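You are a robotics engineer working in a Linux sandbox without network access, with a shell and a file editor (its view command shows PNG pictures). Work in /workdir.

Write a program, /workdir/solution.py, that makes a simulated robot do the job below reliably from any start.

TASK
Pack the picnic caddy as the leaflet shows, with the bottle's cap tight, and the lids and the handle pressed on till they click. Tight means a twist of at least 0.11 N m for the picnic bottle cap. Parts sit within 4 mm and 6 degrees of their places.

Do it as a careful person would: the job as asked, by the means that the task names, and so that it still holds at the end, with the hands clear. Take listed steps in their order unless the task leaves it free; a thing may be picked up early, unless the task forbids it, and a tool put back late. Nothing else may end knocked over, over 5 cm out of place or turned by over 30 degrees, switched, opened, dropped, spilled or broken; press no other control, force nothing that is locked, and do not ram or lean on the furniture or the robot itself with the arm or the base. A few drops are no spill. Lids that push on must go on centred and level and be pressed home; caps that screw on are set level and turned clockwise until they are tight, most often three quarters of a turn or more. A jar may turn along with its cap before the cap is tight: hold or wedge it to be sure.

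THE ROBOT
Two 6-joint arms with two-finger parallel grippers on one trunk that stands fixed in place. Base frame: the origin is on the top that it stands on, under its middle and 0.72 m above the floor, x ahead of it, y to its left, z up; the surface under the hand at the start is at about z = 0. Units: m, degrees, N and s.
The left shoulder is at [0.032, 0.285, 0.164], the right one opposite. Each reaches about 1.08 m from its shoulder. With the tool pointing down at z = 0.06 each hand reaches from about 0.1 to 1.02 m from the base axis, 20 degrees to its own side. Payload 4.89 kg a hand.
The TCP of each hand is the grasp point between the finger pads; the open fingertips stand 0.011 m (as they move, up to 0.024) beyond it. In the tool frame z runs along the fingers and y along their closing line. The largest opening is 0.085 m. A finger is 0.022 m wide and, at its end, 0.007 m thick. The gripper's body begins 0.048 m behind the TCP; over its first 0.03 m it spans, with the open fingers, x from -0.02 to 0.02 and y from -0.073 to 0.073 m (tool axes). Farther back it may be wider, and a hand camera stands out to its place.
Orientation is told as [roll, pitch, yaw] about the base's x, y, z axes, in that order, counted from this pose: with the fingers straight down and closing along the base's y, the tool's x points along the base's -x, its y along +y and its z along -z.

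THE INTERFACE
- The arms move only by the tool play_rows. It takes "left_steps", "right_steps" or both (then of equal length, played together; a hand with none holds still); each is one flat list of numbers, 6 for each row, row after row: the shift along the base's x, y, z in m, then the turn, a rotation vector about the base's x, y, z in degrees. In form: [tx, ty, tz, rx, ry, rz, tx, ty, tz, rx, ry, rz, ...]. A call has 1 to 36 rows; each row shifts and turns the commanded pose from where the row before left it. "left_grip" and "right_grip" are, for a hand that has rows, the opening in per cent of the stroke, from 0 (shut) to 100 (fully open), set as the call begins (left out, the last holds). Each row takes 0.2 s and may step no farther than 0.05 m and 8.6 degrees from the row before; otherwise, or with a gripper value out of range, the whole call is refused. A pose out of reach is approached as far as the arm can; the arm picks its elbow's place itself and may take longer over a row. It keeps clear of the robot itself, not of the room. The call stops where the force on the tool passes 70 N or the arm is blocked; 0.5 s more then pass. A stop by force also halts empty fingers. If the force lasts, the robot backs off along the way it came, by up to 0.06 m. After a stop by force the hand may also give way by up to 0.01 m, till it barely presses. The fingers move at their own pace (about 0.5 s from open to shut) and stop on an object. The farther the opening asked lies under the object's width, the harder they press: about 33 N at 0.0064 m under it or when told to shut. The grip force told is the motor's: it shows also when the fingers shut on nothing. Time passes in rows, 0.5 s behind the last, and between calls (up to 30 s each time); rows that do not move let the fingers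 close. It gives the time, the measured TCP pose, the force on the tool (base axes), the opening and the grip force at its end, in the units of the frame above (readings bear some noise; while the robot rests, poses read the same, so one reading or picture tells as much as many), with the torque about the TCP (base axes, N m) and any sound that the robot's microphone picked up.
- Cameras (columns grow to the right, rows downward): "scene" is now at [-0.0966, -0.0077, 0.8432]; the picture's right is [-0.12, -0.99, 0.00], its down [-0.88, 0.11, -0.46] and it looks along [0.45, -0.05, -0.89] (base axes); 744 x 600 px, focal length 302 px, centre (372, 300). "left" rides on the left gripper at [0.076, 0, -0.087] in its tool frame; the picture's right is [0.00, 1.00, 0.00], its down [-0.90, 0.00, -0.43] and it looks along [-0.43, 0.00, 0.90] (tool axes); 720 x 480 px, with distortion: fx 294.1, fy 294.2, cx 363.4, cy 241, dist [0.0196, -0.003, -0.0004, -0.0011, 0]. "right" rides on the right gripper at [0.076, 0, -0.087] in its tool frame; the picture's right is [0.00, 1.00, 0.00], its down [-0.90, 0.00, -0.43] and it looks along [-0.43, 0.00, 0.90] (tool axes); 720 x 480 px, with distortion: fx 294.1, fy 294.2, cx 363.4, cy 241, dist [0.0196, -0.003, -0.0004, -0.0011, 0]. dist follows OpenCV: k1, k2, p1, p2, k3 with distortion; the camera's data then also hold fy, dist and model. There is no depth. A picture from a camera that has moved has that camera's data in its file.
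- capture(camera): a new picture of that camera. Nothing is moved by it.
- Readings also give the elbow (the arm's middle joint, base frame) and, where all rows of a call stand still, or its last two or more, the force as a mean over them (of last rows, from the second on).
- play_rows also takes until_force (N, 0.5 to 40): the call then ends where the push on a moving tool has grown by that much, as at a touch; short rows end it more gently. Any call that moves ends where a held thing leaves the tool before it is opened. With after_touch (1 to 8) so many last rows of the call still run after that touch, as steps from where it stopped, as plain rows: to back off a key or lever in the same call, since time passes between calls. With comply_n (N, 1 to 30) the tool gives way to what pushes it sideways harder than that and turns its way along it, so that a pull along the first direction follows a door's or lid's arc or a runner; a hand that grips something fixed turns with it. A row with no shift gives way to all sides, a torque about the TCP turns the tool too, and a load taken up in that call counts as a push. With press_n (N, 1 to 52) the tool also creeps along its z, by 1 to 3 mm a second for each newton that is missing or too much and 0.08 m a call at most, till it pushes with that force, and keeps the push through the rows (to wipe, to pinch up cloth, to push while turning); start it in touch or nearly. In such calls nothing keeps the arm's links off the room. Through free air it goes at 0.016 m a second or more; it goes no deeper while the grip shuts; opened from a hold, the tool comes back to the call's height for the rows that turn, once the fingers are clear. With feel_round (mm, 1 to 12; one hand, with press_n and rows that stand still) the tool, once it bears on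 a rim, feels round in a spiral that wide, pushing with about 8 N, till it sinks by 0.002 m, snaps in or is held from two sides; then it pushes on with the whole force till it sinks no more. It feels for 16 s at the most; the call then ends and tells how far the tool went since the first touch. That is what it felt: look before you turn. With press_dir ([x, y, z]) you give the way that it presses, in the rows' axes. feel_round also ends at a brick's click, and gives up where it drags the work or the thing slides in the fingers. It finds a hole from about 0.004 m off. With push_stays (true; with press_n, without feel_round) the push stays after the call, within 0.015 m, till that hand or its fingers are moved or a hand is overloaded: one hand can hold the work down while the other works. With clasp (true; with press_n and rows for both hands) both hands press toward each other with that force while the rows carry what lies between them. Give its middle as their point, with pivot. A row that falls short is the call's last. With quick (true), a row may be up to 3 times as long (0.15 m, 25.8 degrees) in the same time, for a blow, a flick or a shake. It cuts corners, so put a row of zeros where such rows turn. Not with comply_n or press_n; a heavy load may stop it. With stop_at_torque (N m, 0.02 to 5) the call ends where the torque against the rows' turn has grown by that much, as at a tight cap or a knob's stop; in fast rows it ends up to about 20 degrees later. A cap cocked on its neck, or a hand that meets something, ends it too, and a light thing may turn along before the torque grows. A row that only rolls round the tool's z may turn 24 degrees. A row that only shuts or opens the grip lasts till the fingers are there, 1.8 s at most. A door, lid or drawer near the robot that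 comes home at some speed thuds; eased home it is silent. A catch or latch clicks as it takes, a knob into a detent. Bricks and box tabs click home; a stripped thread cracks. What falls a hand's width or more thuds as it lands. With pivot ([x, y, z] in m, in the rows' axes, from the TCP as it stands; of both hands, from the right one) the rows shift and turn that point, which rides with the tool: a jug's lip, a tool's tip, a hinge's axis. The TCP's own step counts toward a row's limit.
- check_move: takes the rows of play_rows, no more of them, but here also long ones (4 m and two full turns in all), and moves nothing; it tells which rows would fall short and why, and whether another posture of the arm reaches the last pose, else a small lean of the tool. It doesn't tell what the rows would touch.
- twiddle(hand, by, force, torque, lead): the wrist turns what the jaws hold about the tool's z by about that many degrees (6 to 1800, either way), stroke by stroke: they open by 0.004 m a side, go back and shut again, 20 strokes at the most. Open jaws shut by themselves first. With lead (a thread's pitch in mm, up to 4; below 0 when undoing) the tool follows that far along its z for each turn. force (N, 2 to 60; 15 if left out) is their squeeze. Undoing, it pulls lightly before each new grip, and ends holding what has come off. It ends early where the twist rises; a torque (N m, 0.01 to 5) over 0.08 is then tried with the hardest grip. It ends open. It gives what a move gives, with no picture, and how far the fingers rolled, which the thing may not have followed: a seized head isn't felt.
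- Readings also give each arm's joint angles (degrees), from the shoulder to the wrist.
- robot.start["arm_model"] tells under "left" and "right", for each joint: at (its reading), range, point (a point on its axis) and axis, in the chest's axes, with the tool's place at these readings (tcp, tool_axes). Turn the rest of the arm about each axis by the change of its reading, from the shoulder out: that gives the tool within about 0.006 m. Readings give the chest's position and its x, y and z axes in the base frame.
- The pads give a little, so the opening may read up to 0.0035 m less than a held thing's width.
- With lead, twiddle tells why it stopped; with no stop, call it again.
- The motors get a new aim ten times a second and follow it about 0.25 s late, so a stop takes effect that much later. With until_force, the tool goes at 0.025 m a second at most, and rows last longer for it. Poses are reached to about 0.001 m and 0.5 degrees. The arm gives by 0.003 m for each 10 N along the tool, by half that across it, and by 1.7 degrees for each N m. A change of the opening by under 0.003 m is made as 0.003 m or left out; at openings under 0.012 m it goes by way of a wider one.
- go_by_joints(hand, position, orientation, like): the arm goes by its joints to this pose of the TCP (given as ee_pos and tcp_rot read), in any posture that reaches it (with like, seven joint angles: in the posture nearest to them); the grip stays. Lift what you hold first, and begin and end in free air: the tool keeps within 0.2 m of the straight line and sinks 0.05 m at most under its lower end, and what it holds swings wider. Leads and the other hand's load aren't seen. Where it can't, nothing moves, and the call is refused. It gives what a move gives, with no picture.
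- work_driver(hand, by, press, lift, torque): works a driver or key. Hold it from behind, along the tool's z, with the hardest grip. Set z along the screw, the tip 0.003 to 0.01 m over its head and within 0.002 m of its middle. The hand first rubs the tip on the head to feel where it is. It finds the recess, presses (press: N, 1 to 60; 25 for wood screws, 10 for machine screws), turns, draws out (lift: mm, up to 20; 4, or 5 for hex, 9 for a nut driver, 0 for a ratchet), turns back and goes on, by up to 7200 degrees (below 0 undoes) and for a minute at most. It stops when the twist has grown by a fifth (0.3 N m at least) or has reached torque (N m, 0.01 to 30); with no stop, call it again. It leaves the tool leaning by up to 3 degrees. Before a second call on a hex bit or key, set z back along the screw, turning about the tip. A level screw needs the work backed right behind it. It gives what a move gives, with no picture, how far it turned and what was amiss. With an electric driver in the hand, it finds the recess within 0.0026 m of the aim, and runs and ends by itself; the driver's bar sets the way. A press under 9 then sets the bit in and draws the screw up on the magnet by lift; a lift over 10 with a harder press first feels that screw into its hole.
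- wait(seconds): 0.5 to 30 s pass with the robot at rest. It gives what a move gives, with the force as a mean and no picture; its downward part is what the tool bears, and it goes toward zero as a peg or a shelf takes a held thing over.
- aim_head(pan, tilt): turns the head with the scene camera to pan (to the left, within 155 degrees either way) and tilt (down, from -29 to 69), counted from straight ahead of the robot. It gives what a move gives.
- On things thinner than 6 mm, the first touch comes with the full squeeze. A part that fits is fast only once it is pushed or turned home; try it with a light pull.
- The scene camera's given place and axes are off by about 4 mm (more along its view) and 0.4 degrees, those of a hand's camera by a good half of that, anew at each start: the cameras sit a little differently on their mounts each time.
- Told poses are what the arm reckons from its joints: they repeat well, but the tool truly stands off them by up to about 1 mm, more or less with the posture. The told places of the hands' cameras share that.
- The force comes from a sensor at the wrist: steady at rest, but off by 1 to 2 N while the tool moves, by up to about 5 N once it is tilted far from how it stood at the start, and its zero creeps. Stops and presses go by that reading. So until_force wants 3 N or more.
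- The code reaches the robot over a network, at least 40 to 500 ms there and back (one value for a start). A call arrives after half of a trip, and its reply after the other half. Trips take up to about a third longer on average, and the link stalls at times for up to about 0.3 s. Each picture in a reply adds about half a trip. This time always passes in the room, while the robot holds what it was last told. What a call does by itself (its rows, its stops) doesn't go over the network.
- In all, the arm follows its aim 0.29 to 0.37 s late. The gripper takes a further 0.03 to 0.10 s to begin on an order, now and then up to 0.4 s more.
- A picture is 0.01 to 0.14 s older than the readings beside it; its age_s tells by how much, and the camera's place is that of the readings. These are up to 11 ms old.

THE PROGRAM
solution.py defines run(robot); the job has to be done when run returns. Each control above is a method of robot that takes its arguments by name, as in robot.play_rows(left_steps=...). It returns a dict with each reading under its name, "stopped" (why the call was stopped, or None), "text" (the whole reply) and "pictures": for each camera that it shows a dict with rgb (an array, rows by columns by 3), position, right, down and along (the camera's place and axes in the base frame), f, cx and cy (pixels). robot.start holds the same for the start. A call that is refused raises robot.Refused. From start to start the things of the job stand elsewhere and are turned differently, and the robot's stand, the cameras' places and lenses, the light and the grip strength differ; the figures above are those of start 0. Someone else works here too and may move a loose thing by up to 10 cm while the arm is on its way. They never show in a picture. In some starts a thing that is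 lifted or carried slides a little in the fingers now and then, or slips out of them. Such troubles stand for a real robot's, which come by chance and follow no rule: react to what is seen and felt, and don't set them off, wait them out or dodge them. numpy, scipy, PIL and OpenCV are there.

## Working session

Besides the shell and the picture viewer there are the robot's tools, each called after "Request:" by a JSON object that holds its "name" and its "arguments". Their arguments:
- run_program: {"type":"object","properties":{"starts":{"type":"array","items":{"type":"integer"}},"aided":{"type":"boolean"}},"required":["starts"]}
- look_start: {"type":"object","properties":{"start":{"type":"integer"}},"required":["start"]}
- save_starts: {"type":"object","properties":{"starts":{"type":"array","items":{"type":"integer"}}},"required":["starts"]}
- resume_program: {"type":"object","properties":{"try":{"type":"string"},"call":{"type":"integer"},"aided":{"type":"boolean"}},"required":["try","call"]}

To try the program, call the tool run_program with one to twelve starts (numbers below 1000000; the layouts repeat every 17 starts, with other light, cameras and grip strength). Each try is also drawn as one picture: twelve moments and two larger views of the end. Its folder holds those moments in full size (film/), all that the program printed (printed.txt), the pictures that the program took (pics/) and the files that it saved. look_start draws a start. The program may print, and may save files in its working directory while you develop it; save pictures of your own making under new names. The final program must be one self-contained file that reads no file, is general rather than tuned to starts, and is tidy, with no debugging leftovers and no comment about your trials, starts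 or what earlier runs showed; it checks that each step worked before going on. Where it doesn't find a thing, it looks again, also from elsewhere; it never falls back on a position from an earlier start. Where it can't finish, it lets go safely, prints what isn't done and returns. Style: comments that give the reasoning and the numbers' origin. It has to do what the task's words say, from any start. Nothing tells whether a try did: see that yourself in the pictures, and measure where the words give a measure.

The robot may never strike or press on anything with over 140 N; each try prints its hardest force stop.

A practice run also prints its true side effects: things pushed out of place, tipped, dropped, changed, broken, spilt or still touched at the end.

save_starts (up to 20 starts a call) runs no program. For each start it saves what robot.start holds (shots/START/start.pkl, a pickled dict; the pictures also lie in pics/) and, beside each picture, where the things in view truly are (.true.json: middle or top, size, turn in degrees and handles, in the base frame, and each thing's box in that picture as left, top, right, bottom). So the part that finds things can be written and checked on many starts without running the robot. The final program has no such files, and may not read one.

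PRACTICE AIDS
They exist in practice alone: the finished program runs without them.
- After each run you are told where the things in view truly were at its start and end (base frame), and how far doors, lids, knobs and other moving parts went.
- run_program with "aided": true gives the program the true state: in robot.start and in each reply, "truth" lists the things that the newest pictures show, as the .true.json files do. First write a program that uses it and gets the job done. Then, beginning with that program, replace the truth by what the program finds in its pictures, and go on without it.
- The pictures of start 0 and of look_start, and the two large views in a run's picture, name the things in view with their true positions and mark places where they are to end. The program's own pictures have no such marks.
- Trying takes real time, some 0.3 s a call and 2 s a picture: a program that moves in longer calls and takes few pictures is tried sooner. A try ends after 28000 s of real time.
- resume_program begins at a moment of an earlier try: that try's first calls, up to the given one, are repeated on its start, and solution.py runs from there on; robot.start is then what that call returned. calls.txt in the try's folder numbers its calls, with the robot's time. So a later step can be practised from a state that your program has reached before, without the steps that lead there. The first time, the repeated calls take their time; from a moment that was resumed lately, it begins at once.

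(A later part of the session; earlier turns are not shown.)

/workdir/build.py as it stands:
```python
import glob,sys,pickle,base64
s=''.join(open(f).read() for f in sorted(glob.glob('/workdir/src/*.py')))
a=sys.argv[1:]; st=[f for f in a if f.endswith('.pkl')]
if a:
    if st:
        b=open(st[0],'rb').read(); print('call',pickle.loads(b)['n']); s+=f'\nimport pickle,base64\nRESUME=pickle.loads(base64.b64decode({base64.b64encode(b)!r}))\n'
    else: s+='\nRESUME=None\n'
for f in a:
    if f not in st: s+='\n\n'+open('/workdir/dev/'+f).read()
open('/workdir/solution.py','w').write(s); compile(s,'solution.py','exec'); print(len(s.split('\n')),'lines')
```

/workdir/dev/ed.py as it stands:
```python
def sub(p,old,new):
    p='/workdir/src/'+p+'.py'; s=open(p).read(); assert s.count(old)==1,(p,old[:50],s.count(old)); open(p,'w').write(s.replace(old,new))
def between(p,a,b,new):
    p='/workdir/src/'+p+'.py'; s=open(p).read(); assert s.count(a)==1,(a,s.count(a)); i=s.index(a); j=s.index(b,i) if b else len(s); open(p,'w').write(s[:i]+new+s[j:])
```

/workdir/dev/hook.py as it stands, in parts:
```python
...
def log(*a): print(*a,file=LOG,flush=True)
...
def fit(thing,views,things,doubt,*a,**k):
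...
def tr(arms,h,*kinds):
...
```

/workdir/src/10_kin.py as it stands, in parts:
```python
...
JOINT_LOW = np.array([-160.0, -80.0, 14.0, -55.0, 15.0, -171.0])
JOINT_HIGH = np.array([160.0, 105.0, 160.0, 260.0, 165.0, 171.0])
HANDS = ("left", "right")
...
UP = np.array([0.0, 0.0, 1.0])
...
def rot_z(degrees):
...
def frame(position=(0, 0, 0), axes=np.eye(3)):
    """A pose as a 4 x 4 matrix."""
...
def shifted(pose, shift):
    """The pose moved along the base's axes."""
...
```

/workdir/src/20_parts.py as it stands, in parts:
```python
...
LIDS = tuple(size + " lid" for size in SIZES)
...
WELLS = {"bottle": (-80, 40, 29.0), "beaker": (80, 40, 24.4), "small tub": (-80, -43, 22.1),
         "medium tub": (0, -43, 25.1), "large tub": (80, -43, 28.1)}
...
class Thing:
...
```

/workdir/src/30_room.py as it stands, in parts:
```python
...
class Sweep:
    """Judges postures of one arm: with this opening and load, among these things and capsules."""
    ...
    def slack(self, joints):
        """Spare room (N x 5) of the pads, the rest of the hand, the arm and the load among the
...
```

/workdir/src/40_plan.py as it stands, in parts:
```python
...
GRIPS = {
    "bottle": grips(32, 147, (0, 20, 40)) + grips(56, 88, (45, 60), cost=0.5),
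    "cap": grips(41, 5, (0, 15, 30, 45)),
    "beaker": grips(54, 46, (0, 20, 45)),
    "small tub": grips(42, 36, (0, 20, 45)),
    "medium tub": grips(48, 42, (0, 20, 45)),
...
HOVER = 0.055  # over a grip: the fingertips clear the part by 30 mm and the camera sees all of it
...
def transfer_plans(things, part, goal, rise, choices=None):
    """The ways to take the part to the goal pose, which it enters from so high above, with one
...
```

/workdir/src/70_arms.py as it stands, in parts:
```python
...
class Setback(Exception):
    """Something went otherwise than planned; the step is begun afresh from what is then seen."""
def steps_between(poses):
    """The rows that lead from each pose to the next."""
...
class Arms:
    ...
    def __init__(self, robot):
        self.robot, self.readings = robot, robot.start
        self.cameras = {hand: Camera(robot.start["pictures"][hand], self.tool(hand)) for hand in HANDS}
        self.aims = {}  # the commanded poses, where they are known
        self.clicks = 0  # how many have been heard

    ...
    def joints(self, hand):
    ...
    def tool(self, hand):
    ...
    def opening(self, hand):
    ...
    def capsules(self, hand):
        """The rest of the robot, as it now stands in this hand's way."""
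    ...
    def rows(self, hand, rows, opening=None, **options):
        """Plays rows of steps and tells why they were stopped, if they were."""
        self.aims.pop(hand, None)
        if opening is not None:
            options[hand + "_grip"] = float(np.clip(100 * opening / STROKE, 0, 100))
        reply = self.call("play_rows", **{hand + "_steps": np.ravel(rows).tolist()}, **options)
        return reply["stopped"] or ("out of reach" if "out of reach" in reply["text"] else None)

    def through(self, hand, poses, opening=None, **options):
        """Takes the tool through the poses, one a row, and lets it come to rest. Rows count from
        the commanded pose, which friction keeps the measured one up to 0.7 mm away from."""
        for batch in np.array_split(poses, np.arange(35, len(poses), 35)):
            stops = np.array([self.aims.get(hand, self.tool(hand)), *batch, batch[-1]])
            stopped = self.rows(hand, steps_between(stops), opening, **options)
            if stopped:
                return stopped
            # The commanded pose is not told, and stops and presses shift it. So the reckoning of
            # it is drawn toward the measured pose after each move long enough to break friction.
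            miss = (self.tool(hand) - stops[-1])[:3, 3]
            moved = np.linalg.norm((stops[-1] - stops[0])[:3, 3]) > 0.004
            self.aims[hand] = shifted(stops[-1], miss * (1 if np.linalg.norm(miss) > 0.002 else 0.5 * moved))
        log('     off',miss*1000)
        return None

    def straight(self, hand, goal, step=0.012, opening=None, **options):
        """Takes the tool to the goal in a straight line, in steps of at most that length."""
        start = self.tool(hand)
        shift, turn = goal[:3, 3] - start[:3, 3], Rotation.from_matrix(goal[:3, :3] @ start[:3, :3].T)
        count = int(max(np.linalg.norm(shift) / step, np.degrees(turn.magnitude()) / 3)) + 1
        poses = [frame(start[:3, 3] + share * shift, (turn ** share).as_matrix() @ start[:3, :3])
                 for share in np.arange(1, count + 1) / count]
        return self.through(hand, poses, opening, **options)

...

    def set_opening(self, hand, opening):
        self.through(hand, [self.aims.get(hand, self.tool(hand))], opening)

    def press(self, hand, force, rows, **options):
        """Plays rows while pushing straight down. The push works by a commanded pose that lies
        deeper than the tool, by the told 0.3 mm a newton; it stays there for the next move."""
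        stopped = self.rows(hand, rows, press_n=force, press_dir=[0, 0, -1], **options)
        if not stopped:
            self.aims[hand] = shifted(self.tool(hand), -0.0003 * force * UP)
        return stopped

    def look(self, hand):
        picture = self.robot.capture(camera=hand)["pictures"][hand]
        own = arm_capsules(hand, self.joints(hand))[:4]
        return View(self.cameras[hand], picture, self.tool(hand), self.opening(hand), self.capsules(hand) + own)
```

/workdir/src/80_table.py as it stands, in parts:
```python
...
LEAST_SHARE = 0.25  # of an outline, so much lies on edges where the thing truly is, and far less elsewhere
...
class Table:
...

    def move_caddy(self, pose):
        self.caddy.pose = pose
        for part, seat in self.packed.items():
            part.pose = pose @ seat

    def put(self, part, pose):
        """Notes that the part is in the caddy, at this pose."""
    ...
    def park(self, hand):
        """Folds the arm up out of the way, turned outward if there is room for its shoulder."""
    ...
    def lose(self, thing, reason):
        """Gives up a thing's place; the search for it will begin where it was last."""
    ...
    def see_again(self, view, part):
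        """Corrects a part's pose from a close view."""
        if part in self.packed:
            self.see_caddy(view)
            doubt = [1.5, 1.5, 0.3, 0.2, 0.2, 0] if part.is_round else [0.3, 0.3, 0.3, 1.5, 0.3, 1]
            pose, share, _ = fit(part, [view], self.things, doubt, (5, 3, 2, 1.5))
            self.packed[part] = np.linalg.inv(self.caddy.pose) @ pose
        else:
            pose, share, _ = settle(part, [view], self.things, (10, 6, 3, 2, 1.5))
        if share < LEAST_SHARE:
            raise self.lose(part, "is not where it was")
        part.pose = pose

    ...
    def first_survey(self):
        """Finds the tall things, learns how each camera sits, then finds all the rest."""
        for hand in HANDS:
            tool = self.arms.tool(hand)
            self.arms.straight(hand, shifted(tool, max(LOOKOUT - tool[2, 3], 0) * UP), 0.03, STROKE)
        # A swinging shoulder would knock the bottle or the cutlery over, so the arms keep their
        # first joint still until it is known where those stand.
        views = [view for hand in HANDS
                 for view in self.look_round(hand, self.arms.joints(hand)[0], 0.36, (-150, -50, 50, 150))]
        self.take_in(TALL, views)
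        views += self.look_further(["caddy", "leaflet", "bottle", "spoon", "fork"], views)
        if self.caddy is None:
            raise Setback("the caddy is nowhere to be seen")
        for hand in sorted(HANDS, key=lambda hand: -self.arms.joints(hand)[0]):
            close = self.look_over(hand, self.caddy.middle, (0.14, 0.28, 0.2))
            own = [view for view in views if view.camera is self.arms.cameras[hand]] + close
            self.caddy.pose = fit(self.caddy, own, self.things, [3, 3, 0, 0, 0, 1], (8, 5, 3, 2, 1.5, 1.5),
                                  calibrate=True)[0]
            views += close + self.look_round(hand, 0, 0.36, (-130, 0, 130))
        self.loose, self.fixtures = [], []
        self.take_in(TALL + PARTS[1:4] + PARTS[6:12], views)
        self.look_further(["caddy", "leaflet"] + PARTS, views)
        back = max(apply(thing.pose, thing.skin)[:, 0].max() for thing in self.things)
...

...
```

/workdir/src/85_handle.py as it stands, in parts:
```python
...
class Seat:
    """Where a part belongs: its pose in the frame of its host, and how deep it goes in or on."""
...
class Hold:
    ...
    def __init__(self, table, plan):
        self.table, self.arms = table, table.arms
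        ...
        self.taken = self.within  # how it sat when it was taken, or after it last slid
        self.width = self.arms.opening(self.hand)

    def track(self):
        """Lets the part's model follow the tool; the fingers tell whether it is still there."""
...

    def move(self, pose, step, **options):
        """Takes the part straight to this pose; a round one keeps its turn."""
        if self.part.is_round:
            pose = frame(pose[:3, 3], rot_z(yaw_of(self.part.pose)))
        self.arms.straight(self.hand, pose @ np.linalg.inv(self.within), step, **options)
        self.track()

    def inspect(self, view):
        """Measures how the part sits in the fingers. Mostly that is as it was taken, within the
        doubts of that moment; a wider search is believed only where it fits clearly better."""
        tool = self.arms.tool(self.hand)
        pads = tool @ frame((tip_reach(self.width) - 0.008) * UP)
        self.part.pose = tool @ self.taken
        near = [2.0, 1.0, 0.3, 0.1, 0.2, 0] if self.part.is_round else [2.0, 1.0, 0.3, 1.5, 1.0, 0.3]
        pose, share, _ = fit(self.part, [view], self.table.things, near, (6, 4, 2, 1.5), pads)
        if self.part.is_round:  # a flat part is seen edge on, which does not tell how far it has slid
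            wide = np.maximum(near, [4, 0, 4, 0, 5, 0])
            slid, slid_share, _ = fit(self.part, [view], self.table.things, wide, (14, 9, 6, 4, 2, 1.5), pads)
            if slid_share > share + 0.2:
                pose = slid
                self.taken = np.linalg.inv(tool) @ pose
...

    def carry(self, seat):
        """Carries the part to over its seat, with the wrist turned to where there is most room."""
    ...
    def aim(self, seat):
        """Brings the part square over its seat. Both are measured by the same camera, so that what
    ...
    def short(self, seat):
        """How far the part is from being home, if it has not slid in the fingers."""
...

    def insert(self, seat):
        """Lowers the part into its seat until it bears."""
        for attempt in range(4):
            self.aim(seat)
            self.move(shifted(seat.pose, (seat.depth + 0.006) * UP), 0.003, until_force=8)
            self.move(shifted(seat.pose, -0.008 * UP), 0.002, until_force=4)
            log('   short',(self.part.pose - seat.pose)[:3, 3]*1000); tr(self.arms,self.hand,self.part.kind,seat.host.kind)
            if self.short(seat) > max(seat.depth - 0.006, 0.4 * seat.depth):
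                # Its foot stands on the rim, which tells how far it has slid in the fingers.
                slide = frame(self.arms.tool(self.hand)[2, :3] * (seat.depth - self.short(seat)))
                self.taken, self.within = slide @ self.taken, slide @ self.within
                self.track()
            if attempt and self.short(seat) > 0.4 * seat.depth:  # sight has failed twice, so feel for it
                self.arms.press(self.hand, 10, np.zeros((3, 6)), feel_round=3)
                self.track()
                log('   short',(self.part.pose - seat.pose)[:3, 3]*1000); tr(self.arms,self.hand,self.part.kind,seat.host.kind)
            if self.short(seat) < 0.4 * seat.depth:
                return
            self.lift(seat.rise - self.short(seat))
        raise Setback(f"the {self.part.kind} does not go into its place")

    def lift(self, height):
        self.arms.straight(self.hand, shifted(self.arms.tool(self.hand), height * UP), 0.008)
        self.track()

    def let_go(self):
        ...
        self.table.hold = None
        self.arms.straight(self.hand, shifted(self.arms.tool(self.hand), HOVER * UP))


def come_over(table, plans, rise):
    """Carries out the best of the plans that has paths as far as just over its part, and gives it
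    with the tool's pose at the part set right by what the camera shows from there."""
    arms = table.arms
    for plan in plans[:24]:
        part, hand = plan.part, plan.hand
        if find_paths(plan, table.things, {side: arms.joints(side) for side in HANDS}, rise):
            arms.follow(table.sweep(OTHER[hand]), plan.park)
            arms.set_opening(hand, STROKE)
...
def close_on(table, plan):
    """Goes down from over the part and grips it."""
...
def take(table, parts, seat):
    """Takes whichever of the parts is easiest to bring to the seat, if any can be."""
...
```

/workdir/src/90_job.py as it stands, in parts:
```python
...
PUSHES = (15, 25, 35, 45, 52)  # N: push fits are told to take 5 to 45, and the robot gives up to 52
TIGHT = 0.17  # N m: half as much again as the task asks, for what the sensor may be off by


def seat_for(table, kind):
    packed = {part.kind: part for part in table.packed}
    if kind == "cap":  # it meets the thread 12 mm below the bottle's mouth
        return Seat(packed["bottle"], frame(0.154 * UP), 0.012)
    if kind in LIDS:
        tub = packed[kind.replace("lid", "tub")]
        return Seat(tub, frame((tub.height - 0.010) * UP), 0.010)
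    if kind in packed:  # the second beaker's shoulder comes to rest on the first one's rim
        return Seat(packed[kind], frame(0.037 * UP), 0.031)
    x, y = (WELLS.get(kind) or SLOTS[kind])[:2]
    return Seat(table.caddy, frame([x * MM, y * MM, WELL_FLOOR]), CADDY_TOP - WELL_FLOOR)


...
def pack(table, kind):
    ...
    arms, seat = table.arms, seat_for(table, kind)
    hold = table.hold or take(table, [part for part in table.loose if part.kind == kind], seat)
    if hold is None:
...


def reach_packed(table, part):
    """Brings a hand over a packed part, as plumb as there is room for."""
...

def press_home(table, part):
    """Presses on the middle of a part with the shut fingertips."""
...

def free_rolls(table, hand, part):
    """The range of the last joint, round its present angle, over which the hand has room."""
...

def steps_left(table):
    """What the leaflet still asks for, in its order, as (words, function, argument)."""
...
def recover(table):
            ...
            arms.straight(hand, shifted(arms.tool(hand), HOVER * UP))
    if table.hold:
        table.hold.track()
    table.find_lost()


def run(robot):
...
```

View /tmp/a.png

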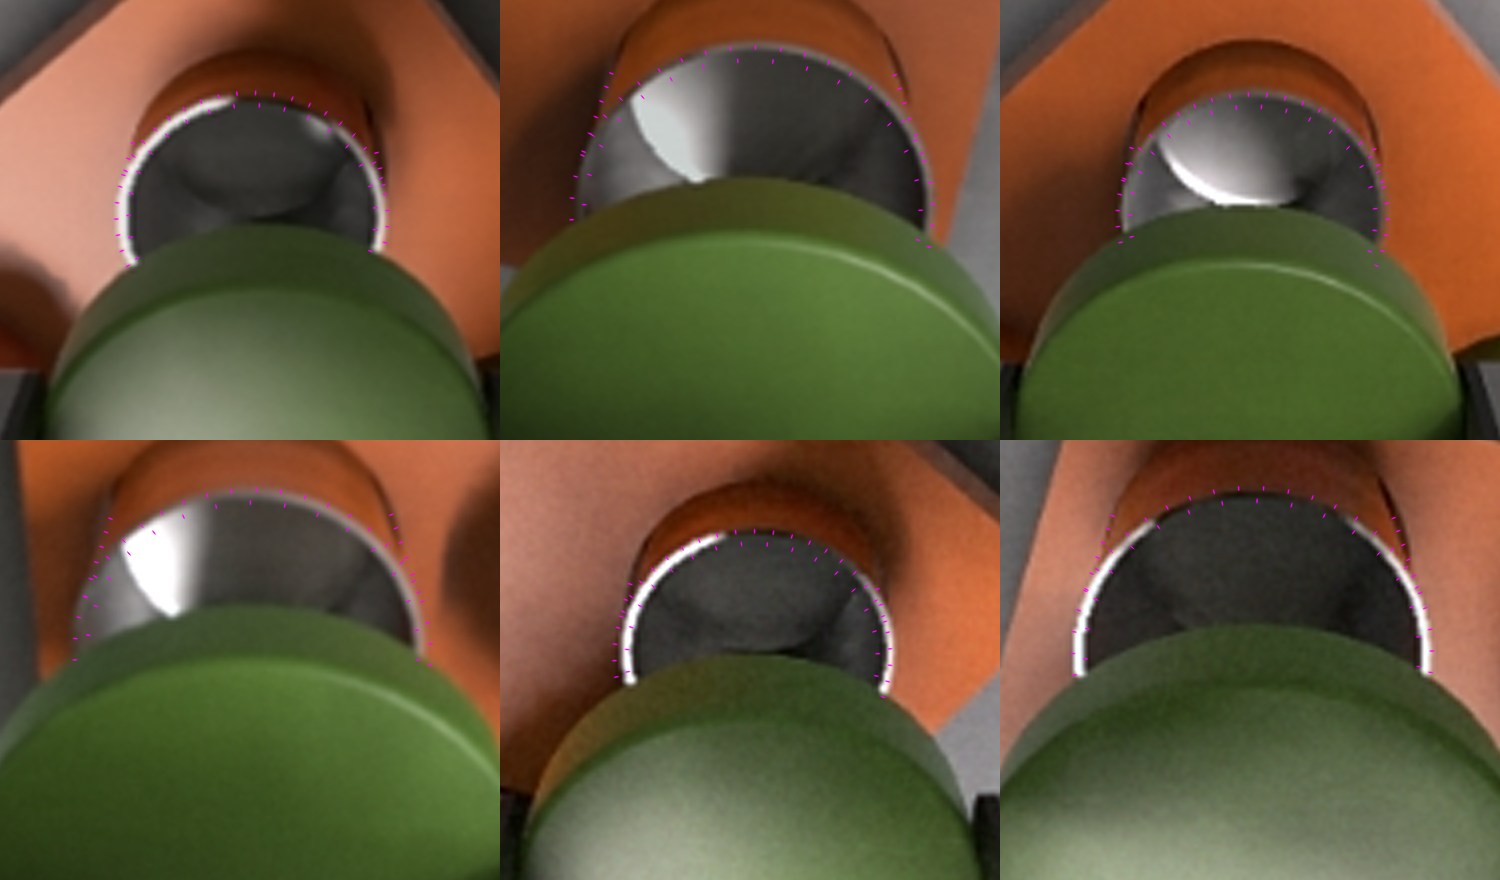

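```bash
cd /workdir && cat > /tmp/e.py <<'E'
import sys; sys.path.insert(0,'/workdir/dev')
from ed import *
sub('70_arms',"        self.aims = {}  # the commanded poses, where they are known\n","        self.sunk = {}  # after a push: how much deeper than the tool its commanded pose lies\n")
sub('70_arms',"        self.aims.pop(hand, None)\n","")
between('70_arms','    def through(','    def straight(','''    def through(self, hand, poses, opening=None, **options):
        """Takes the tool through the poses, one a row, and lets it come to rest."""
        for batch in np.array_split(poses, np.arange(35, len(poses), 35)):
            start = shifted(self.tool(hand), -self.sunk.pop(hand, 0) * UP)
            stopped = self.rows(hand, steps_between(np.array([start, *batch, batch[-1]])), opening, **options)
            if stopped:
                return stopped
        log('     off',(self.tool(hand)-poses[-1])[:3,3]*1000,Rotation.from_matrix(self.tool(hand)[:3,:3]@poses[-1][:3,:3].T).as_rotvec(degrees=True))
        return None

''')
between('70_arms','    def set_opening(','    def look(','''    def set_opening(self, hand, opening):
        self.rows(hand, np.zeros((2, 6)), opening)

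    def press(self, hand, force, rows, **options):
        """Plays rows while pushing straight down. Arm and pads give by 0.4 mm a newton."""
        self.sunk[hand] = 0.0004 * force
        return self.rows(hand, rows, press_n=force, press_dir=[0, 0, -1], **options)

''')
between('85_handle','    def move(self','    def inspect(','''    def move(self, pose, step, **options):
        """Takes the part straight to this pose; a round one keeps its turn about its own axis."""
        if self.part.is_round:
            tilt = Rotation.align_vectors(pose[:3, 2], self.part.pose[:3, 2])[0]
            pose = frame(pose[:3, 3], tilt.as_matrix() @ self.part.pose[:3, :3])
        stopped = self.arms.straight(self.hand, pose @ np.linalg.inv(self.within), step, **options)
        self.track()
        return stopped

    def lower(self, spot, depth):
        """Lowers the part's foot toward a spot that lies so deep behind a rim, until it bears.
        Friction leaves the wrist half a degree off, which is up to 2 mm at a long part's foot.
        So on the way to the rim the foot is set right again and again, by shifts alone."""
        for height in (depth + 0.008, depth + 0.005, depth + 0.002):
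            if self.move(frame(spot + height * UP, self.part.pose[:3, :3]), 0.002, until_force=4):
                return
            log('     foot',(self.part.pose[:3,3]-spot)*1000)
        self.move(shifted(self.part.pose, -(depth + 0.01) * UP), 0.002, until_force=4)

''')
between('85_handle','    def insert(','    def lift(','''    def insert(self, seat):
        """Puts the part into its seat: twice by sight, then by trying a spiral of spots round
        that, about as far apart as the part has play. Sliding about would only drag the work."""
        pitch = 0.0008 if self.part.is_round else 0.00055
        for index in (0, *range(15)):
            if index:
                self.lift(0.012)
            else:
                self.lift(seat.rise - self.short(seat))
                self.aim(seat)
            aside = rot_z(137.5 * index) @ [pitch * np.sqrt(index), 0, 0]  # the golden angle spreads them evenly
            self.lower(seat.pose[:3, 3] + aside, seat.depth)
            log('   short',(self.part.pose - seat.pose)[:3, 3]*1000,aside*1000); index or tr(self.arms,self.hand,self.part.kind,seat.host.kind)
            if self.short(seat) < 0.4 * seat.depth:
                return
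            if self.short(seat) > seat.depth - 0.006:
                # Its foot stands on the rim, which tells how far it has slid in the fingers.
                slide = frame(self.arms.tool(self.hand)[2, :3] * (seat.depth - self.short(seat)))
                self.taken, self.within = slide @ self.taken, slide @ self.within
                self.track()
        raise Setback(f"the {self.part.kind} does not go into its place")

''')
sub('85_handle','''        self.arms.straight(self.hand, shifted(self.arms.tool(self.hand), height * UP), 0.008)
        self.track()
''','''        if height > 0.005:
            self.move(shifted(self.part.pose, height * UP), 0.008)
''')
sub('85_handle','''        self.arms.straight(self.hand, shifted(self.arms.tool(self.hand), HOVER * UP))

''','''        self.arms.straight(self.hand, shifted(self.arms.tool(self.hand), HOVER * UP))

    def put_down(self, pose):
        """Sets the part down at this pose, on the table or in its rack."""
        seat = Seat(Thing(self.part.kind, pose), np.eye(4), 0.025)
        self.carry(seat)
        self.move(shifted(pose, 0.04 * UP), 0.006, until_force=8)
        self.lower(pose[:3, 3], seat.depth)
        self.let_go()

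''')
sub('85_handle','''        self.width = self.arms.opening(self.hand)
''','''        self.width, self.origin = self.arms.opening(self.hand), self.part.pose
''')
sub('80_table','''        if share < LEAST_SHARE:
            raise self.lose(part, "is not where it was")''','''        if share < (LEAST_SHARE / 2 if part in self.packed else LEAST_SHARE):  # steel mirrors the caddy
            raise self.lose(part, "is not where it was")''')
sub('90_job','Seat(tub, frame((tub.height - 0.010) * UP), 0.010)','Seat(tub, frame((tub.height - 0.0095) * UP), 0.010)')
sub('90_job','''    hold = table.hold or take(''','''    if table.hold and table.hold.part.kind != kind:
        table.hold.put_down(table.hold.origin)
    hold = table.hold or take(''')
between('90_job','def reach_packed(','def press_home(','''def reach_packed(table, part, choices=None):
    """Brings a hand over a packed part, as plumb as there is room for."""
    plan = come_over(table, transfer_plans(table.things, part, part.pose, HOVER, choices), HOVER)
    if plan is None:
        raise Setback(f"there is no way to reach the {part.kind}")
    return plan


''')
between('90_job','def free_rolls(','def steps_left(','''def free_rolls(table, hand):
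    """The range of the last joint, round its present angle, over which a hand on the cap has room."""
    now = table.arms.joints(hand)
    rolls = np.arange(JOINT_LOW[5] + 6, JOINT_HIGH[5] - 5, 5.0)
    others = [thing for thing in table.things if thing.kind not in ("bottle", "cap")]
    sweep = Sweep(hand, others, table.arms.capsules(hand), table.arms.opening(hand) + 0.012)
    blocked = rolls[sweep.slack([np.r_[now[:5], roll] for roll in rolls]).min(1) < 0.004]
    return max([rolls[0], *(blocked[blocked < now[5]] + 5)]), min([rolls[-1], *(blocked[blocked > now[5]] - 5)])


def tighten(table, cap):
    """Turns the cap clockwise, stroke by stroke, until it resists with the twist asked for. A push
    from above wedges the bottle against the floor of its well, so that it does not turn along."""
    arms = table.arms
    plan = reach_packed(table, cap, [grip for grip in GRIPS["cap"] if grip.lean == 0])
    hand, grip = plan.hand, plan.grip
    home = table.packed_of("bottle").pose[2, 3] + CAP_HOME
    close_on(table, plan)
    low, high = free_rolls(table, hand)
    log('   rolls',low,high,arms.joints(hand)[5])
    first_roll, turned, stopped = arms.joints(hand)[5], 0.0, None
    for _ in range(20):
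        while not stopped and (count := int(min((high - arms.joints(hand)[5]) / 6, 35))) > 1:
            start = arms.joints(hand)[5]
            stopped = arms.press(hand, 20 if turned < 900 else 40, [[0, 0, 0, 0, 0, -6]] * count + [[0] * 6],
                                 stop_at_torque=TIGHT)
            turned += arms.joints(hand)[5] - start
        log('   cap turned',turned,'sank',(plan.pick-arms.tool(hand))[2,3]*1000,stopped)
        arms.set_opening(hand, grip.release)
        if stopped or turned > 1500:
            break
        sunk = min(CAP_PITCH * turned / 360, cap.pose[2, 3] - home)
        rolls = np.linspace(arms.joints(hand)[5], low, int((high - low) / 20) + 2)
        arms.straight(hand, shifted(plan.pick, (0.003 - sunk) * UP) @ frame(axes=rot_z(rolls[0] - first_roll)))
        arms.rows(hand, [[0, 0, 0, 0, 0, -step] for step in np.diff(rolls)])
        arms.straight(hand, shifted(plan.pick, -sunk * UP) @ frame(axes=rot_z(low - first_roll)))
        arms.set_opening(hand, grip.width - 0.008)
    arms.straight(hand, shifted(arms.tool(hand), (HOVER - 0.015) * UP))
    # A cap that is cocked on its neck resists too, but it stands higher than one that is home.
    cap.pose = frame([*cap.pose[:2, 3], (cap.pose[2, 3] + home) / 2])
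    table.put(cap, fit(cap, [arms.look(hand)], table.things, [1, 1, 3, 0, 0, 0], (8, 5, 3, 2, 1.5))[0])
    log('   cap over home',(cap.pose[2,3]-home)*1000); tr(arms,hand,'cap','bottle')
    if "torque" not in str(stopped) or cap.pose[2, 3] > home + 0.003:
        raise Setback("the cap is not tight yet")
    table.fast.add(cap)


''')
sub('90_job','''TIGHT = 0.17''','''CAP_START, CAP_HOME, CAP_PITCH = 0.154, 0.148, 0.003  # its foot's heights on the bottle, felt with the arm
TIGHT = 0.17''')
between('90_job','def seat_for(','    x, y = (WELLS','''def seat_for(table, kind):
    if kind == "cap":  # it meets the thread 12 mm below the bottle's mouth
        return Seat(table.packed_of("bottle"), frame(CAP_START * UP), 0.012)
    if kind in LIDS:
        tub = table.packed_of(kind.replace("lid", "tub"))
        return Seat(tub, frame((tub.height - 0.0095) * UP), 0.010)
    if table.packed_of(kind):  # the second beaker's shoulder comes to rest on the first one's rim
        return Seat(table.packed_of(kind), frame(0.037 * UP), 0.031)
''')
sub('80_table','''    def move_caddy(''','''    def packed_of(self, kind):
        return next((part for part in self.packed if part.kind == kind), None)

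    def move_caddy(''')
sub('90_job','''    for hand in HANDS:
        table.park(hand)
''','''    if table.hold:
        table.hold.put_down(table.hold.origin)
    for hand in HANDS:
        table.park(hand)
''')
E
python /tmp/e.py; python -c "
import scipy; print(scipy.__version__)
from scipy.spatial.transform import Rotation as R
print(R.align_vectors([0,0,1.],[0,0,1.])[0].as_rotvec(), R.align_vectors([0,0,1.],[0.01,0,1.])[0].as_rotvec())"
grep -h "^==" -n runs/019_start7/log.txt | head -20; python build.py hook.py runs/019_start7/state2.pkl
```

```text
1.16.1
[0. 0. 0.] [ 0.         -0.00999967  0.        ]
67:== pack the bottle
112:== pack the cap
222:== tighten the cap
873:== pack the beaker
919:== pack the beaker
965:== pack the spoon
1008:== pack the fork
1050:== pack the small tub
1095:== pack the medium tub
1138:== pack the large tub
1183:== pack the small lid
1231:== pack the medium lid
1280:== pack the large lid
1329:== pack the handle
1424:== pack the handle
1502:== pack the handle
1580:== pack the handle
call 810
1737 lines
```

```bash
cd /workdir && python build.py hook.py && sed -i 's/if(match(\$0,\/press_n/if(match($0,\/press_n/' sm
```

```text
1736 lines
```

Request:
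{"name": "run_program", "arguments": {"starts": [7,13,0,14], "aided": true}}

```text
start 7: the program ran to its end; ended at 964 s after 480 calls; force stops 0; side effects: none; picture: runs/020_start7/film.png
truly, at the start (base frame, m): picnic caddy middle [0.316, -0.027, 0.018], turned 175.0 degrees; small picnic tub middle [0.401, 0.105, 0.025], turned 163.0 degrees; medium picnic tub middle [0.507, 0.244, 0.03], turned 52.0 degrees; large picnic tub middle [0.531, -0.044, 0.035], turned 55.0 degrees; picnic bottle middle [0.516, -0.259, 0.083], turned 32.0 degrees; picnic beaker middle [0.334, 0.204, 0.034], turned -5.0 degrees; picnic fork middle [0.282, -0.356, 0.074], turned -90.0 degrees; picnic spoon middle [0.278, -0.304, 0.073], turned -90.0 degrees; small tub lid middle [0.402, 0.32, 0.007], turned -59.0 degrees; medium tub lid middle [0.312, 0.333, 0.007], turned -178.0 degrees; large tub lid middle [0.121, 0.158, 0.007], turned -29.0 degrees; picnic bottle cap middle [0.499, -0.345, 0.011], turned 43.0 degrees; caddy handle middle [0.42, -0.35, 0.108], turned -90.0 degrees; leaflet middle [0.679, 0.253, 0.133], turned -94.0 degrees; picnic gift box middle [0.71, -0.5, 0.105], turned -86.0 degrees
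truly, at the end (base frame, m): picnic caddy middle [0.316, -0.027, 0.018], turned 175.0 degrees; small picnic tub middle [0.401, 0.008, 0.031], turned 140.0 degrees; medium picnic tub middle [0.32, 0.016, 0.036], turned 77.0 degrees; large picnic tub middle [0.241, 0.023, 0.041], turned 107.0 degrees; picnic bottle middle [0.393, -0.073, 0.089], turned 47.0 degrees; picnic beaker middle [0.233, -0.061, 0.077], turned -125.0 degrees; picnic beaker middle [0.233, -0.061, 0.04], turned -41.0 degrees; picnic fork middle [0.334, -0.079, 0.075], turned 175.0 degrees; picnic spoon middle [0.291, -0.076, 0.074], turned 175.0 degrees; small tub lid middle [0.401, 0.008, 0.053], turned -84.0 degrees; medium tub lid middle [0.32, 0.016, 0.063], turned -43.0 degrees; large tub lid middle [0.241, 0.023, 0.073], turned -124.0 degrees; picnic bottle cap middle [0.393, -0.073, 0.165], turned 47.0 degrees; caddy handle middle [0.316, -0.027, 0.11], turned 175.0 degrees
Setback: the large tub is not where it was.
The caddy is packed.
calls 480 shots 125 sim 964s real 746s

start 13: the program ran to its end; ended at 852 s after 418 calls; force stops 0; side effects: none; picture: runs/020_start13/film.png
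truly, at the start (base frame, m): picnic caddy middle [0.361, 0.029, 0.018], turned 179.0 degrees; small picnic tub middle [0.237, -0.1, 0.025], turned 21.0 degrees; medium picnic tub middle [0.134, 0.08, 0.03], turned -110.0 degrees; large picnic tub middle [0.302, 0.384, 0.035], turned -107.0 degrees; picnic bottle middle [0.518, -0.215, 0.027], turned 70.0 degrees; picnic beaker middle [0.494, -0.135, 0.034], turned 166.0 degrees; picnic beaker middle [0.346, 0.161, 0.034], turned 172.0 degrees; picnic fork middle [0.232, -0.406, 0.074], turned -90.0 degrees; picnic spoon middle [0.228, -0.354, 0.073], turned -90.0 degrees; small tub lid middle [0.28, 0.257, 0.007], turned -105.0 degrees; medium tub lid middle [0.53, -0.079, 0.007], turned -90.0 degrees; large tub lid middle [0.183, 0.334, 0.007], turned 16.0 degrees; picnic bottle cap middle [0.454, -0.304, 0.011], turned 84.0 degrees; caddy handle middle [0.37, -0.4, 0.108], turned -90.0 degrees; leaflet middle [0.622, 0.244, 0.133], turned -86.0 degrees
truly, at the end (base frame, m): picnic caddy middle [0.361, 0.029, 0.018], turned 179.0 degrees; small picnic tub middle [0.443, 0.07, 0.031], turned -104.0 degrees; medium picnic tub middle [0.363, 0.071, 0.036], turned -51.0 degrees; large picnic tub middle [0.281, 0.074, 0.041], turned -39.0 degrees; picnic bottle middle [0.441, -0.012, 0.089], turned 19.0 degrees; picnic beaker middle [0.281, -0.008, 0.077], turned -145.0 degrees; picnic beaker middle [0.282, -0.009, 0.04], turned 131.0 degrees; picnic fork middle [0.383, -0.021, 0.075], turned 179.0 degrees; picnic spoon middle [0.339, -0.021, 0.074], turned 179.0 degrees; small tub lid middle [0.443, 0.07, 0.053], turned 24.0 degrees; medium tub lid middle [0.363, 0.071, 0.063], turned 49.0 degrees; large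 tub lid middle [0.281, 0.074, 0.073], turned -66.0 degrees; picnic bottle cap middle [0.441, -0.012, 0.165], turned 70.0 degrees; caddy handle middle [0.361, 0.029, 0.11], turned 179.0 degrees
The caddy is packed.
calls 418 shots 118 sim 852s real 678s

start 0: the program ran to its end; ended at 912 s after 496 calls; force stops 0; side effects: none; picture: runs/020_start0/film.png
truly, at the start (base frame, m): picnic caddy middle [0.319, -0.074, 0.018], turned -92.0 degrees; small picnic tub middle [0.506, 0.133, 0.025], turned -103.0 degrees; medium picnic tub middle [0.292, 0.362, 0.03], turned 83.0 degrees; large picnic tub middle [0.217, 0.14, 0.035], turned -172.0 degrees; picnic bottle middle [0.164, -0.333, 0.083], turned 50.0 degrees; picnic beaker middle [0.501, -0.388, 0.034], turned -21.0 degrees; picnic beaker middle [0.475, -0.105, 0.034], turned 56.0 degrees; picnic fork middle [0.282, -0.406, 0.074], turned -90.0 degrees; picnic spoon middle [0.278, -0.354, 0.073], turned -90.0 degrees; small tub lid middle [0.322, 0.276, 0.007], turned -14.0 degrees; medium tub lid middle [0.41, 0.136, 0.007], turned -12.0 degrees; large tub lid middle [0.14, 0.3, 0.007], turned -66.0 degrees; picnic bottle cap middle [0.502, -0.269, 0.011], turned -84.0 degrees; caddy handle middle [0.42, -0.4, 0.108], turned -90.0 degrees; leaflet middle [0.675, 0.122, 0.133], turned -97.0 degrees; picnic gift box middle [0.71, -0.55, 0.105], turned -86.0 degrees
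truly, at the end (base frame, m): picnic caddy middle [0.32, -0.074, 0.018], turned -92.0 degrees; medium picnic tub middle [0.275, -0.073, 0.036], turned -101.0 degrees; large picnic tub middle [0.276, -0.153, 0.041], turned 157.0 degrees; picnic bottle middle [0.363, 0.004, 0.089], turned 114.0 degrees; picnic beaker middle [0.357, -0.154, 0.077], turned 47.0 degrees; picnic beaker middle [0.358, -0.154, 0.04], turned 75.0 degrees; picnic fork middle [0.371, -0.054, 0.075], turned -92.0 degrees; picnic spoon middle [0.369, -0.097, 0.074], turned -92.0 degrees; small tub lid middle [0.279, 0.006, 0.053], turned 105.0 degrees; medium tub lid middle [0.275, -0.073, 0.063], turned 27.0 degrees; large tub lid middle [0.276, -0.153, 0.073], turned 168.0 degrees; picnic bottle cap middle [0.363, 0.004, 0.165], turned -53.0 degrees; caddy handle middle [0.32, -0.074, 0.11], turned -92.0 degrees
Setback: the cap is not tight yet.
Setback: the cap is not tight yet.
Setback: the cap is not tight yet.
The caddy is packed.
calls 496 shots 136 sim 912s real 731s

start 14: the program crashed; ended at 1124 s after 569 calls; force stops 0; side effects: picnic cap is still touched; picture: runs/020_start14/film.png
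truly, at the start (base frame, m): picnic caddy middle [0.324, -0.241, 0.018], turned 160.0 degrees; small picnic tub middle [0.452, 0.019, 0.025], turned 70.0 degrees; medium picnic tub middle [0.1, 0.111, 0.03], turned 165.0 degrees; large picnic tub middle [0.186, 0.301, 0.035], turned -143.0 degrees; picnic bottle middle [0.583, -0.413, 0.083], turned -139.0 degrees; picnic beaker middle [0.539, -0.223, 0.034], turned 137.0 degrees; picnic beaker middle [0.322, 0.207, 0.034], turned 6.0 degrees; small tub lid middle [0.282, -0.054, 0.007], turned 178.0 degrees; medium tub lid middle [0.492, 0.225, 0.007], turned -52.0 degrees; large tub lid middle [0.063, -0.09, 0.007], turned -169.0 degrees; picnic bottle cap middle [0.237, -0.615, 0.011], turned 18.0 degrees; picnic gift box middle [0.71, -0.7, 0.105], turned -86.0 degrees; leaflet middle [0.679, 0.087, 0.133], turned -91.0 degrees
truly, at the end (base frame, m): picnic caddy middle [0.324, -0.241, 0.018], turned 160.0 degrees; small picnic tub middle [0.452, 0.019, 0.025], turned 70.0 degrees; medium picnic tub middle [0.1, 0.111, 0.03], turned 165.0 degrees; large picnic tub middle [0.186, 0.301, 0.035], turned -143.0 degrees; picnic bottle middle [0.385, -0.305, 0.089], turned -108.0 degrees; picnic beaker middle [0.539, -0.223, 0.034], turned 137.0 degrees; picnic beaker middle [0.322, 0.207, 0.034], turned 6.0 degrees; picnic fork middle [0.283, -0.556, 0.074], turned -90.0 degrees; picnic spoon middle [0.278, -0.504, 0.073], turned -90.0 degrees; small tub lid middle [0.282, -0.054, 0.007], turned 178.0 degrees; medium tub lid middle [0.492, 0.225, 0.007], turned -52.0 degrees; large tub lid middle [0.063, -0.09, 0.007], turned -169.0 degrees; picnic bottle cap middle [0.311, -0.076, 0.35], turned -157.0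 degrees; caddy handle middle [0.42, -0.55, 0.108], turned -90.0 degrees
Setback: the cap is not where it was.
Setback: there is no way to take the cap.
Setback: the right arm was stopped on its way: out of reach.
Setback: the bottle is not where it was.
Setback: cannot find the bottle.
Setback: cannot find the bottle.
Setback: cannot find the bottle.
Setback: cannot find the bottle.
calls 569 shots 184 sim 1120s real 1059s
Traceback (most recent call last):
  File "solution.py", line 1718, in run
    try: _run(SPY)
         ~~~~^^^^^
  File "solution.py", line 1671, in run
    table.hold.put_down(table.hold.origin)
    ~~~~~~~~~~~~~~~~~~~^^^^^^^^^^^^^^^^^^^
  File "solution.py", line 1453, in put_down
    self.carry(seat)
    ~~~~~~~~~~^^^^^^
  File "solution.py", line 1395, in carry
    raise Setback(f"there is no way to carry the {self.part.kind} to its place")
<run_path>.Setback: there is no way to carry the cap to its place
```

```bash
cd /workdir; ./sm 020 | cut -c1-900; for s in 7 13 0; do grep -E "cap turned|cap over|rolls" runs/020_start$s/log.txt | cut -c1-150 | head -14; done
```

```text
-- runs/020_start0
bottle <l0> z0;cap <r0> z0;tighten the cap <l0> turned -212 sank 1.96 Treach !!the cap is not tight yet;tighten the cap <l0> turned -244 sank 1.97 Treach !!the cap is not tight yet;tighten the cap <l0> turned -84 sank 0.51 Treach !!the cap is not tight yet;tighten the cap <l0> turned -176 sank 0.83 Tone;beaker <r0> z0;beaker <r0> z1;spoon <r0> z1;fork <r0> z1;small tub <l0> z0;medium tub <r0> z-2;large tub <r0> z0;small lid <l15> z9 z10 z10 z10 z10 z1 (snap, hardest press of base, trunk or arm so far@25);medium lid <l0> z10 z1 (snap, hardest press of base, trunk or arm so far@35);large lid <r15> z14 z10 z1 (snap, hardest press of base, trunk or arm so far@15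);handle <r10> z2 (snap, hardest press of base, trunk or arm so far@15)
-- runs/020_start13
bottle <r45> z4;cap <r0> z0;tighten the cap <r0> turned 180 sank 1.62 TNone turned 503 sank 3.62 TNone turned 774 sank 6.02 Tone;beaker <l0> z0;beaker <r0> z0;spoon <l0> z0;fork <l0> z0;small tub <r0> z0;medium tub <l0> z0;large tub <l20> z0;small lid <l15> z10 z2 (snap, hardest press of base, trunk or arm so far@25);medium lid <l0> z1 (snap, hardest press of base, trunk or arm so far@15);large lid <r0> z1 (snap, hardest press of base, trunk or arm so far@25);handle <r10> z2 (snap, hardest press of base, trunk or arm so far@25)
-- runs/020_start14
bottle <r0> z0;cap <r-15> !!the cap is not where it was;cap <r-45> <r-45> !!there is no way to take the cap;cap <r-45> !!the right arm was stopped on its way: out of reach;cap !!the bottle is not where it was;bottle !!cannot find the bottle;bottle !!cannot find the bottle;bottle !!cannot find the bottle;bottle !!cannot find the bottle
-- runs/020_start7
bottle <r0> z1;cap <r0> z1;tighten the cap <r0> turned 233 sank 2.02 TNone turned 563 sank 4.22 TNone turned 721 sank 5.92 Tone;beaker <l0> z0;beaker <r0> z0;spoon <r0> z0;fork <r0> z0;small tub <l0> z0;medium tub <l0> z0;large tub <r0> !!the large tub is not where it was;large tub <r0> z0;small lid <l0> z1 (snap@25);medium lid <r0> z10 z10 z10 z10 z10 z2 (snap@25);large lid <r0> z10 z9 z10 z3 (snap@25);handle <r10> z3 (snap@25)
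   rolls -165.0 165.0 -74.6
   cap turned 233.9 sank 2.02625615814761 None
   cap turned 563.6 sank 4.226256158147618 None
   cap turned 721.4 sank 5.926256158147625 stopped in row 27 (right hand): the torque grew by the amount asked; the commanded pose is now the measured
   cap over home -0.395442875151919
   rolls -165.0 165.0 -16.3
   cap turned 180.20000000000002 sank 1.6215252198551466 None
   cap turned 503.90000000000003 sank 3.6215252198551484 None
   cap turned 774.9000000000001 sank 6.021525219855134 stopped in row 11 (right hand): the torque grew by the amount asked; the commanded pose is now 
   cap over home 0.14307633325211233
   rolls -165.0 165.0 37.3
   cap turned -212.5 sank 1.960361342242145 out of reach
   cap over home 4.75532645122112
   rolls -165.0 165.0 68.7
   cap turned -244.10000000000002 sank 1.9706010333173651 out of reach
   cap over home 2.3012167156459817
   rolls -165.0 165.0 -91.1
   cap turned -84.30000000000001 sank 0.5192139215755842 out of reach
   cap over home 1.3592914240715959
   rolls -165.0 165.0 98.8
   cap turned -176.2 sank 0.8322483375476086 stopped in row 19 (left hand): the torque grew by the amount asked; the commanded pose is now the measure
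   cap over home -0.31352584696500707
```

```bash
cd /workdir && grep -n "== pack the cap" -A400 runs/020_start14/log.txt | grep -v " off \[" | grep -E "==|SETB|plan|STOP|\||fit (cap|bottle)|short|true" | cut -c1-260 | sed 's/  */ /g' | head -50
```

```text
116:== pack the cap
120- plan right lean -15 cost 2.18
124- fit cap d=[ 0.64 -0.08 0. ] r=[0. 0. 0.] share=0.89 n=59 err=[-0.3 0.4 -0.7]
128- fit cap d=[-1.6 -0.99 0. ] r=[0. 0. 0.] share=0.02 n=60 err=[ 20.1 -84.6 -0.7]
129-SETBACK the cap is not where it was
130:== pack the cap
144- plan right lean -45 cost 6.21
146- plan right lean -45 cost 6.21
147-SETBACK there is no way to take the cap
148:== pack the cap
153- plan right lean -45 cost 6.21
157- fit cap d=[ 0.12 -0.38 0. ] r=[0. 0. 0.] share=0.97 n=48 err=[-0. -0. -0.7]
161- fit cap d=[0.21 0.09 0. ] r=[0. 0. 0.] share=0.96 n=48 err=[ 0.2 0.1 -0.7]
167-#121 t=315 play_ r n=36 p=[ 212.4 -541.8 115.6] F=[-1. 0.3 -0.7] T=[ 0.1 -0.14 -0.1 ] w=40.9/41 {'right hand out of reach, approached as far as the arm can': "row 3 (row 3: the arm would meet the robot's body; short by 0.004 m and 0.0 degrees)"} 
168-SETBACK the right arm was stopped on its way: out of reach
169:== pack the cap
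170-#122 t=316 play_ r n=6 p=[ 212.2 -541.9 115.9] F=[-1.1 0.2 -0.7] T=[ 0.1 -0.14 -0.11] w=40.9/41 {'right hand out of reach, approached as far as the arm can': "row 1 (row 1: the arm would meet the robot's body; short by 0.011 m and 0.0 degrees)"} 
175- fit cap d=[ 0.02 -0.06 -0.02] r=[-0. 0. -0.] share=0.81 n=33 err=[ 0.5 -0.3 -0.7]
176- fit cap d=[-0.33 -0.02 0.82] r=[ 0. 0.43 -0. ] share=0.81 n=33 err=[ 0.6 0.1 -1.6]
178-SETBACK the bottle is not where it was
179-== pack the bottle
299-SETBACK cannot find the bottle
300-== pack the bottle
408-SETBACK cannot find the bottle
409-== pack the bottle
514-SETBACK cannot find the bottle
515-== pack the bottle
```

```bash
cd /workdir && for s in 0 13 14 7; do echo "-- $s"; grep -n "hardest press" runs/020_start$s/log.txt | sed 's/  */ /g' | cut -c1-330 | awk '{k=$0; sub(/.*hardest press/,"",k); if(k!=p) print; p=k}' | head -5; done; grep -n "hardest press" -B6 -m1 runs/020_start0/log.txt | cut -c1-200;  grep -n "hardest press" -B8 -m1 runs/020_start13/log.txt | cut -c1-200
```

```text
-- 0
129:#94 t=208 play_ r n=10 {'until_force': 6, 'right_grip': 74.118} p=[ 504.1 -269. 31.5] F=[ 0.3 0.8 -0.6] T=[-0.13 0.03 0.02] w=63.3/0 {'the right forearm leant on something, up to 51 N': '', 'hardest press of base, trunk or arm so far': '51 N'} 
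186:#121 t=259 play_ l n=36 {'press_n': 20, 'press_dir': [0, 0, -1], 'stop_at_torque': 0.17} p=[362.6 2.1 185.5] F=[-1.6 3.8 19.5] T=[0.19 0.15 0.02] w=40.9/33 {'left hand out of reach, approached as far as the arm can': 'row 15 (row 15: joint 6 at its end (1 is at the shoulder); short by 0.0 m and 3.0 degrees)', 'hardest press 
188:#122 t=261 play_ l n=2 {'left_grip': 62.353} p=[362.5 2.2 185.6] F=[-0.1 0.1 0.4] T=[-0.01 -0.01 -0.01] w=53.6/0 {'hardest press of base, trunk or arm so far': '51 N'} 
219:#138 t=297 play_ l n=33 {'press_n': 20, 'press_dir': [0, 0, -1], 'stop_at_torque': 0.17} p=[362.1 2.3 184.2] F=[-0.9 3.9 19. ] T=[0.16 0.17 0.02] w=40.9/32 {'left hand out of reach, approached as far as the arm can': 'row 25 (row 25: joint 6 at its end (1 is at the shoulder); short by 0.0 m and 1.0 degrees)', 'hardest press 
221:#139 t=299 play_ l n=2 {'left_grip': 62.353} p=[362.2 2.4 184.3] F=[0.5 0.2 0. ] T=[-0.03 0.07 -0.01] w=52.8/0 {'hardest press of base, trunk or arm so far': '51 N'} 
-- 13
127:#93 t=214 play_ r n=9 {'until_force': 6, 'right_grip': 74.118} p=[ 455.6 -303.8 30.6] F=[-0.4 0.7 0.4] T=[-0.08 -0.06 0. ] w=63.2/0 {'the right forearm leant on something, up to 41 N': '', 'hardest press of base, trunk or arm so far': '41 N'} 
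615:#333 t=690 play_ l n=6 {'press_n': 15, 'press_dir': [0, 0, -1]} p=[445. 74.7 73.5] F=[-0.4 0.2 13.6] T=[0.08 0.01 0.02] w=48.7/28 {'hardest press of base, trunk or arm so far': '41 N'} [-0.78 -0.18 12.4 ]
616:#334 t=692 play_ l n=6 {'press_n': 25, 'press_dir': [0, 0, -1]} p=[445.3 74.4 72.4] F=[-3.1 0.5 26.3] T=[ 0.13 0.18 -0.01] w=48.7/28 {'heard': 'snap', 'hardest press of base, trunk or arm so far': '41 N'} [-3.25 0.51 22.9 ]
619:#336 t=695 play_ l n=2 {'left_grip': 71.765} p=[445.2 74.5 72.7] F=[ 0. -0.5 0.8] T=[ 0.07 -0.02 0.01] w=60.9/0 {'hardest press of base, trunk or arm so far': '41 N'} 
665:#358 t=736 play_ l n=6 {'press_n': 15, 'press_dir': [0, 0, -1]} p=[363.4 70.8 79.7] F=[-2.2 1.8 14.4] T=[ 0.1 0.14 -0.01] w=54.8/30 {'heard': 'snap', 'hardest press of base, trunk or arm so far': '41 N'} [-1.74 1.38 12.07]
-- 14
-- 7
123-#91 capture right shot27
124-     fit cap d=[ 0.15 -0.32  0.  ] r=[0. 0. 0.] share=0.81 n=60 err=[-0.5  1.  -0.7]
125-#92 t=205 play_ r n=3  p=[ 501.3 -267.3   68.5] F=[ 0.8  1.6 -0.4] T=[-0.24  0.12  0.  ] w=85.1/0   
126-     off [-0.16  0.69  0.73] [ 0.09 -0.05 -0.1 ]
127-#93 capture right shot28
128-     fit cap d=[0.25 0.11 0.  ] r=[0. 0. 0.] share=0.79 n=60 err=[-0.3  1.1 -0.7]
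129:#94 t=208 play_ r n=10 {'until_force': 6, 'right_grip': 74.118} p=[ 504.1 -269.    31.5] F=[ 0.3  0.8 -0.6] T=[-0.13  0.03  0.02] w=63.3/0  {'the right forearm leant on something, up to 51 N': '',
119-#89 t=209 play_ r n=25  p=[ 452.8 -303.8   82.7] F=[0.2 0.2 0.7] T=[-0.03  0.03  0.01] w=85.3/0   
120-     off [-0.21 -0.19 -0.07] [-0.   0.   0.3]
121-#90 capture right shot27
122-     fit cap d=[ 0.6  -0.26  0.  ] r=[0. 0. 0.] share=0.83 n=60 err=[-0.4  0.1 -0.7]
123-#91 t=211 play_ r n=3  p=[ 453.8 -303.7   67.5] F=[-0.1  0.4  0.3] T=[-0.05 -0.03 -0.01] w=85.3/0   
124-     off [ 0.19  0.17 -0.27] [ 0.01  0.14 -0.2 ]
125-#92 capture right shot28
126-     fit cap d=[0.01 0.1  0.  ] r=[0. 0. 0.] share=0.79 n=60 err=[-0.4  0.2 -0.7]
127:#93 t=214 play_ r n=9 {'until_force': 6, 'right_grip': 74.118} p=[ 455.6 -303.8   30.6] F=[-0.4  0.7  0.4] T=[-0.08 -0.06  0.  ] w=63.2/0  {'the right forearm leant on something, up to 41 N': '', 
```

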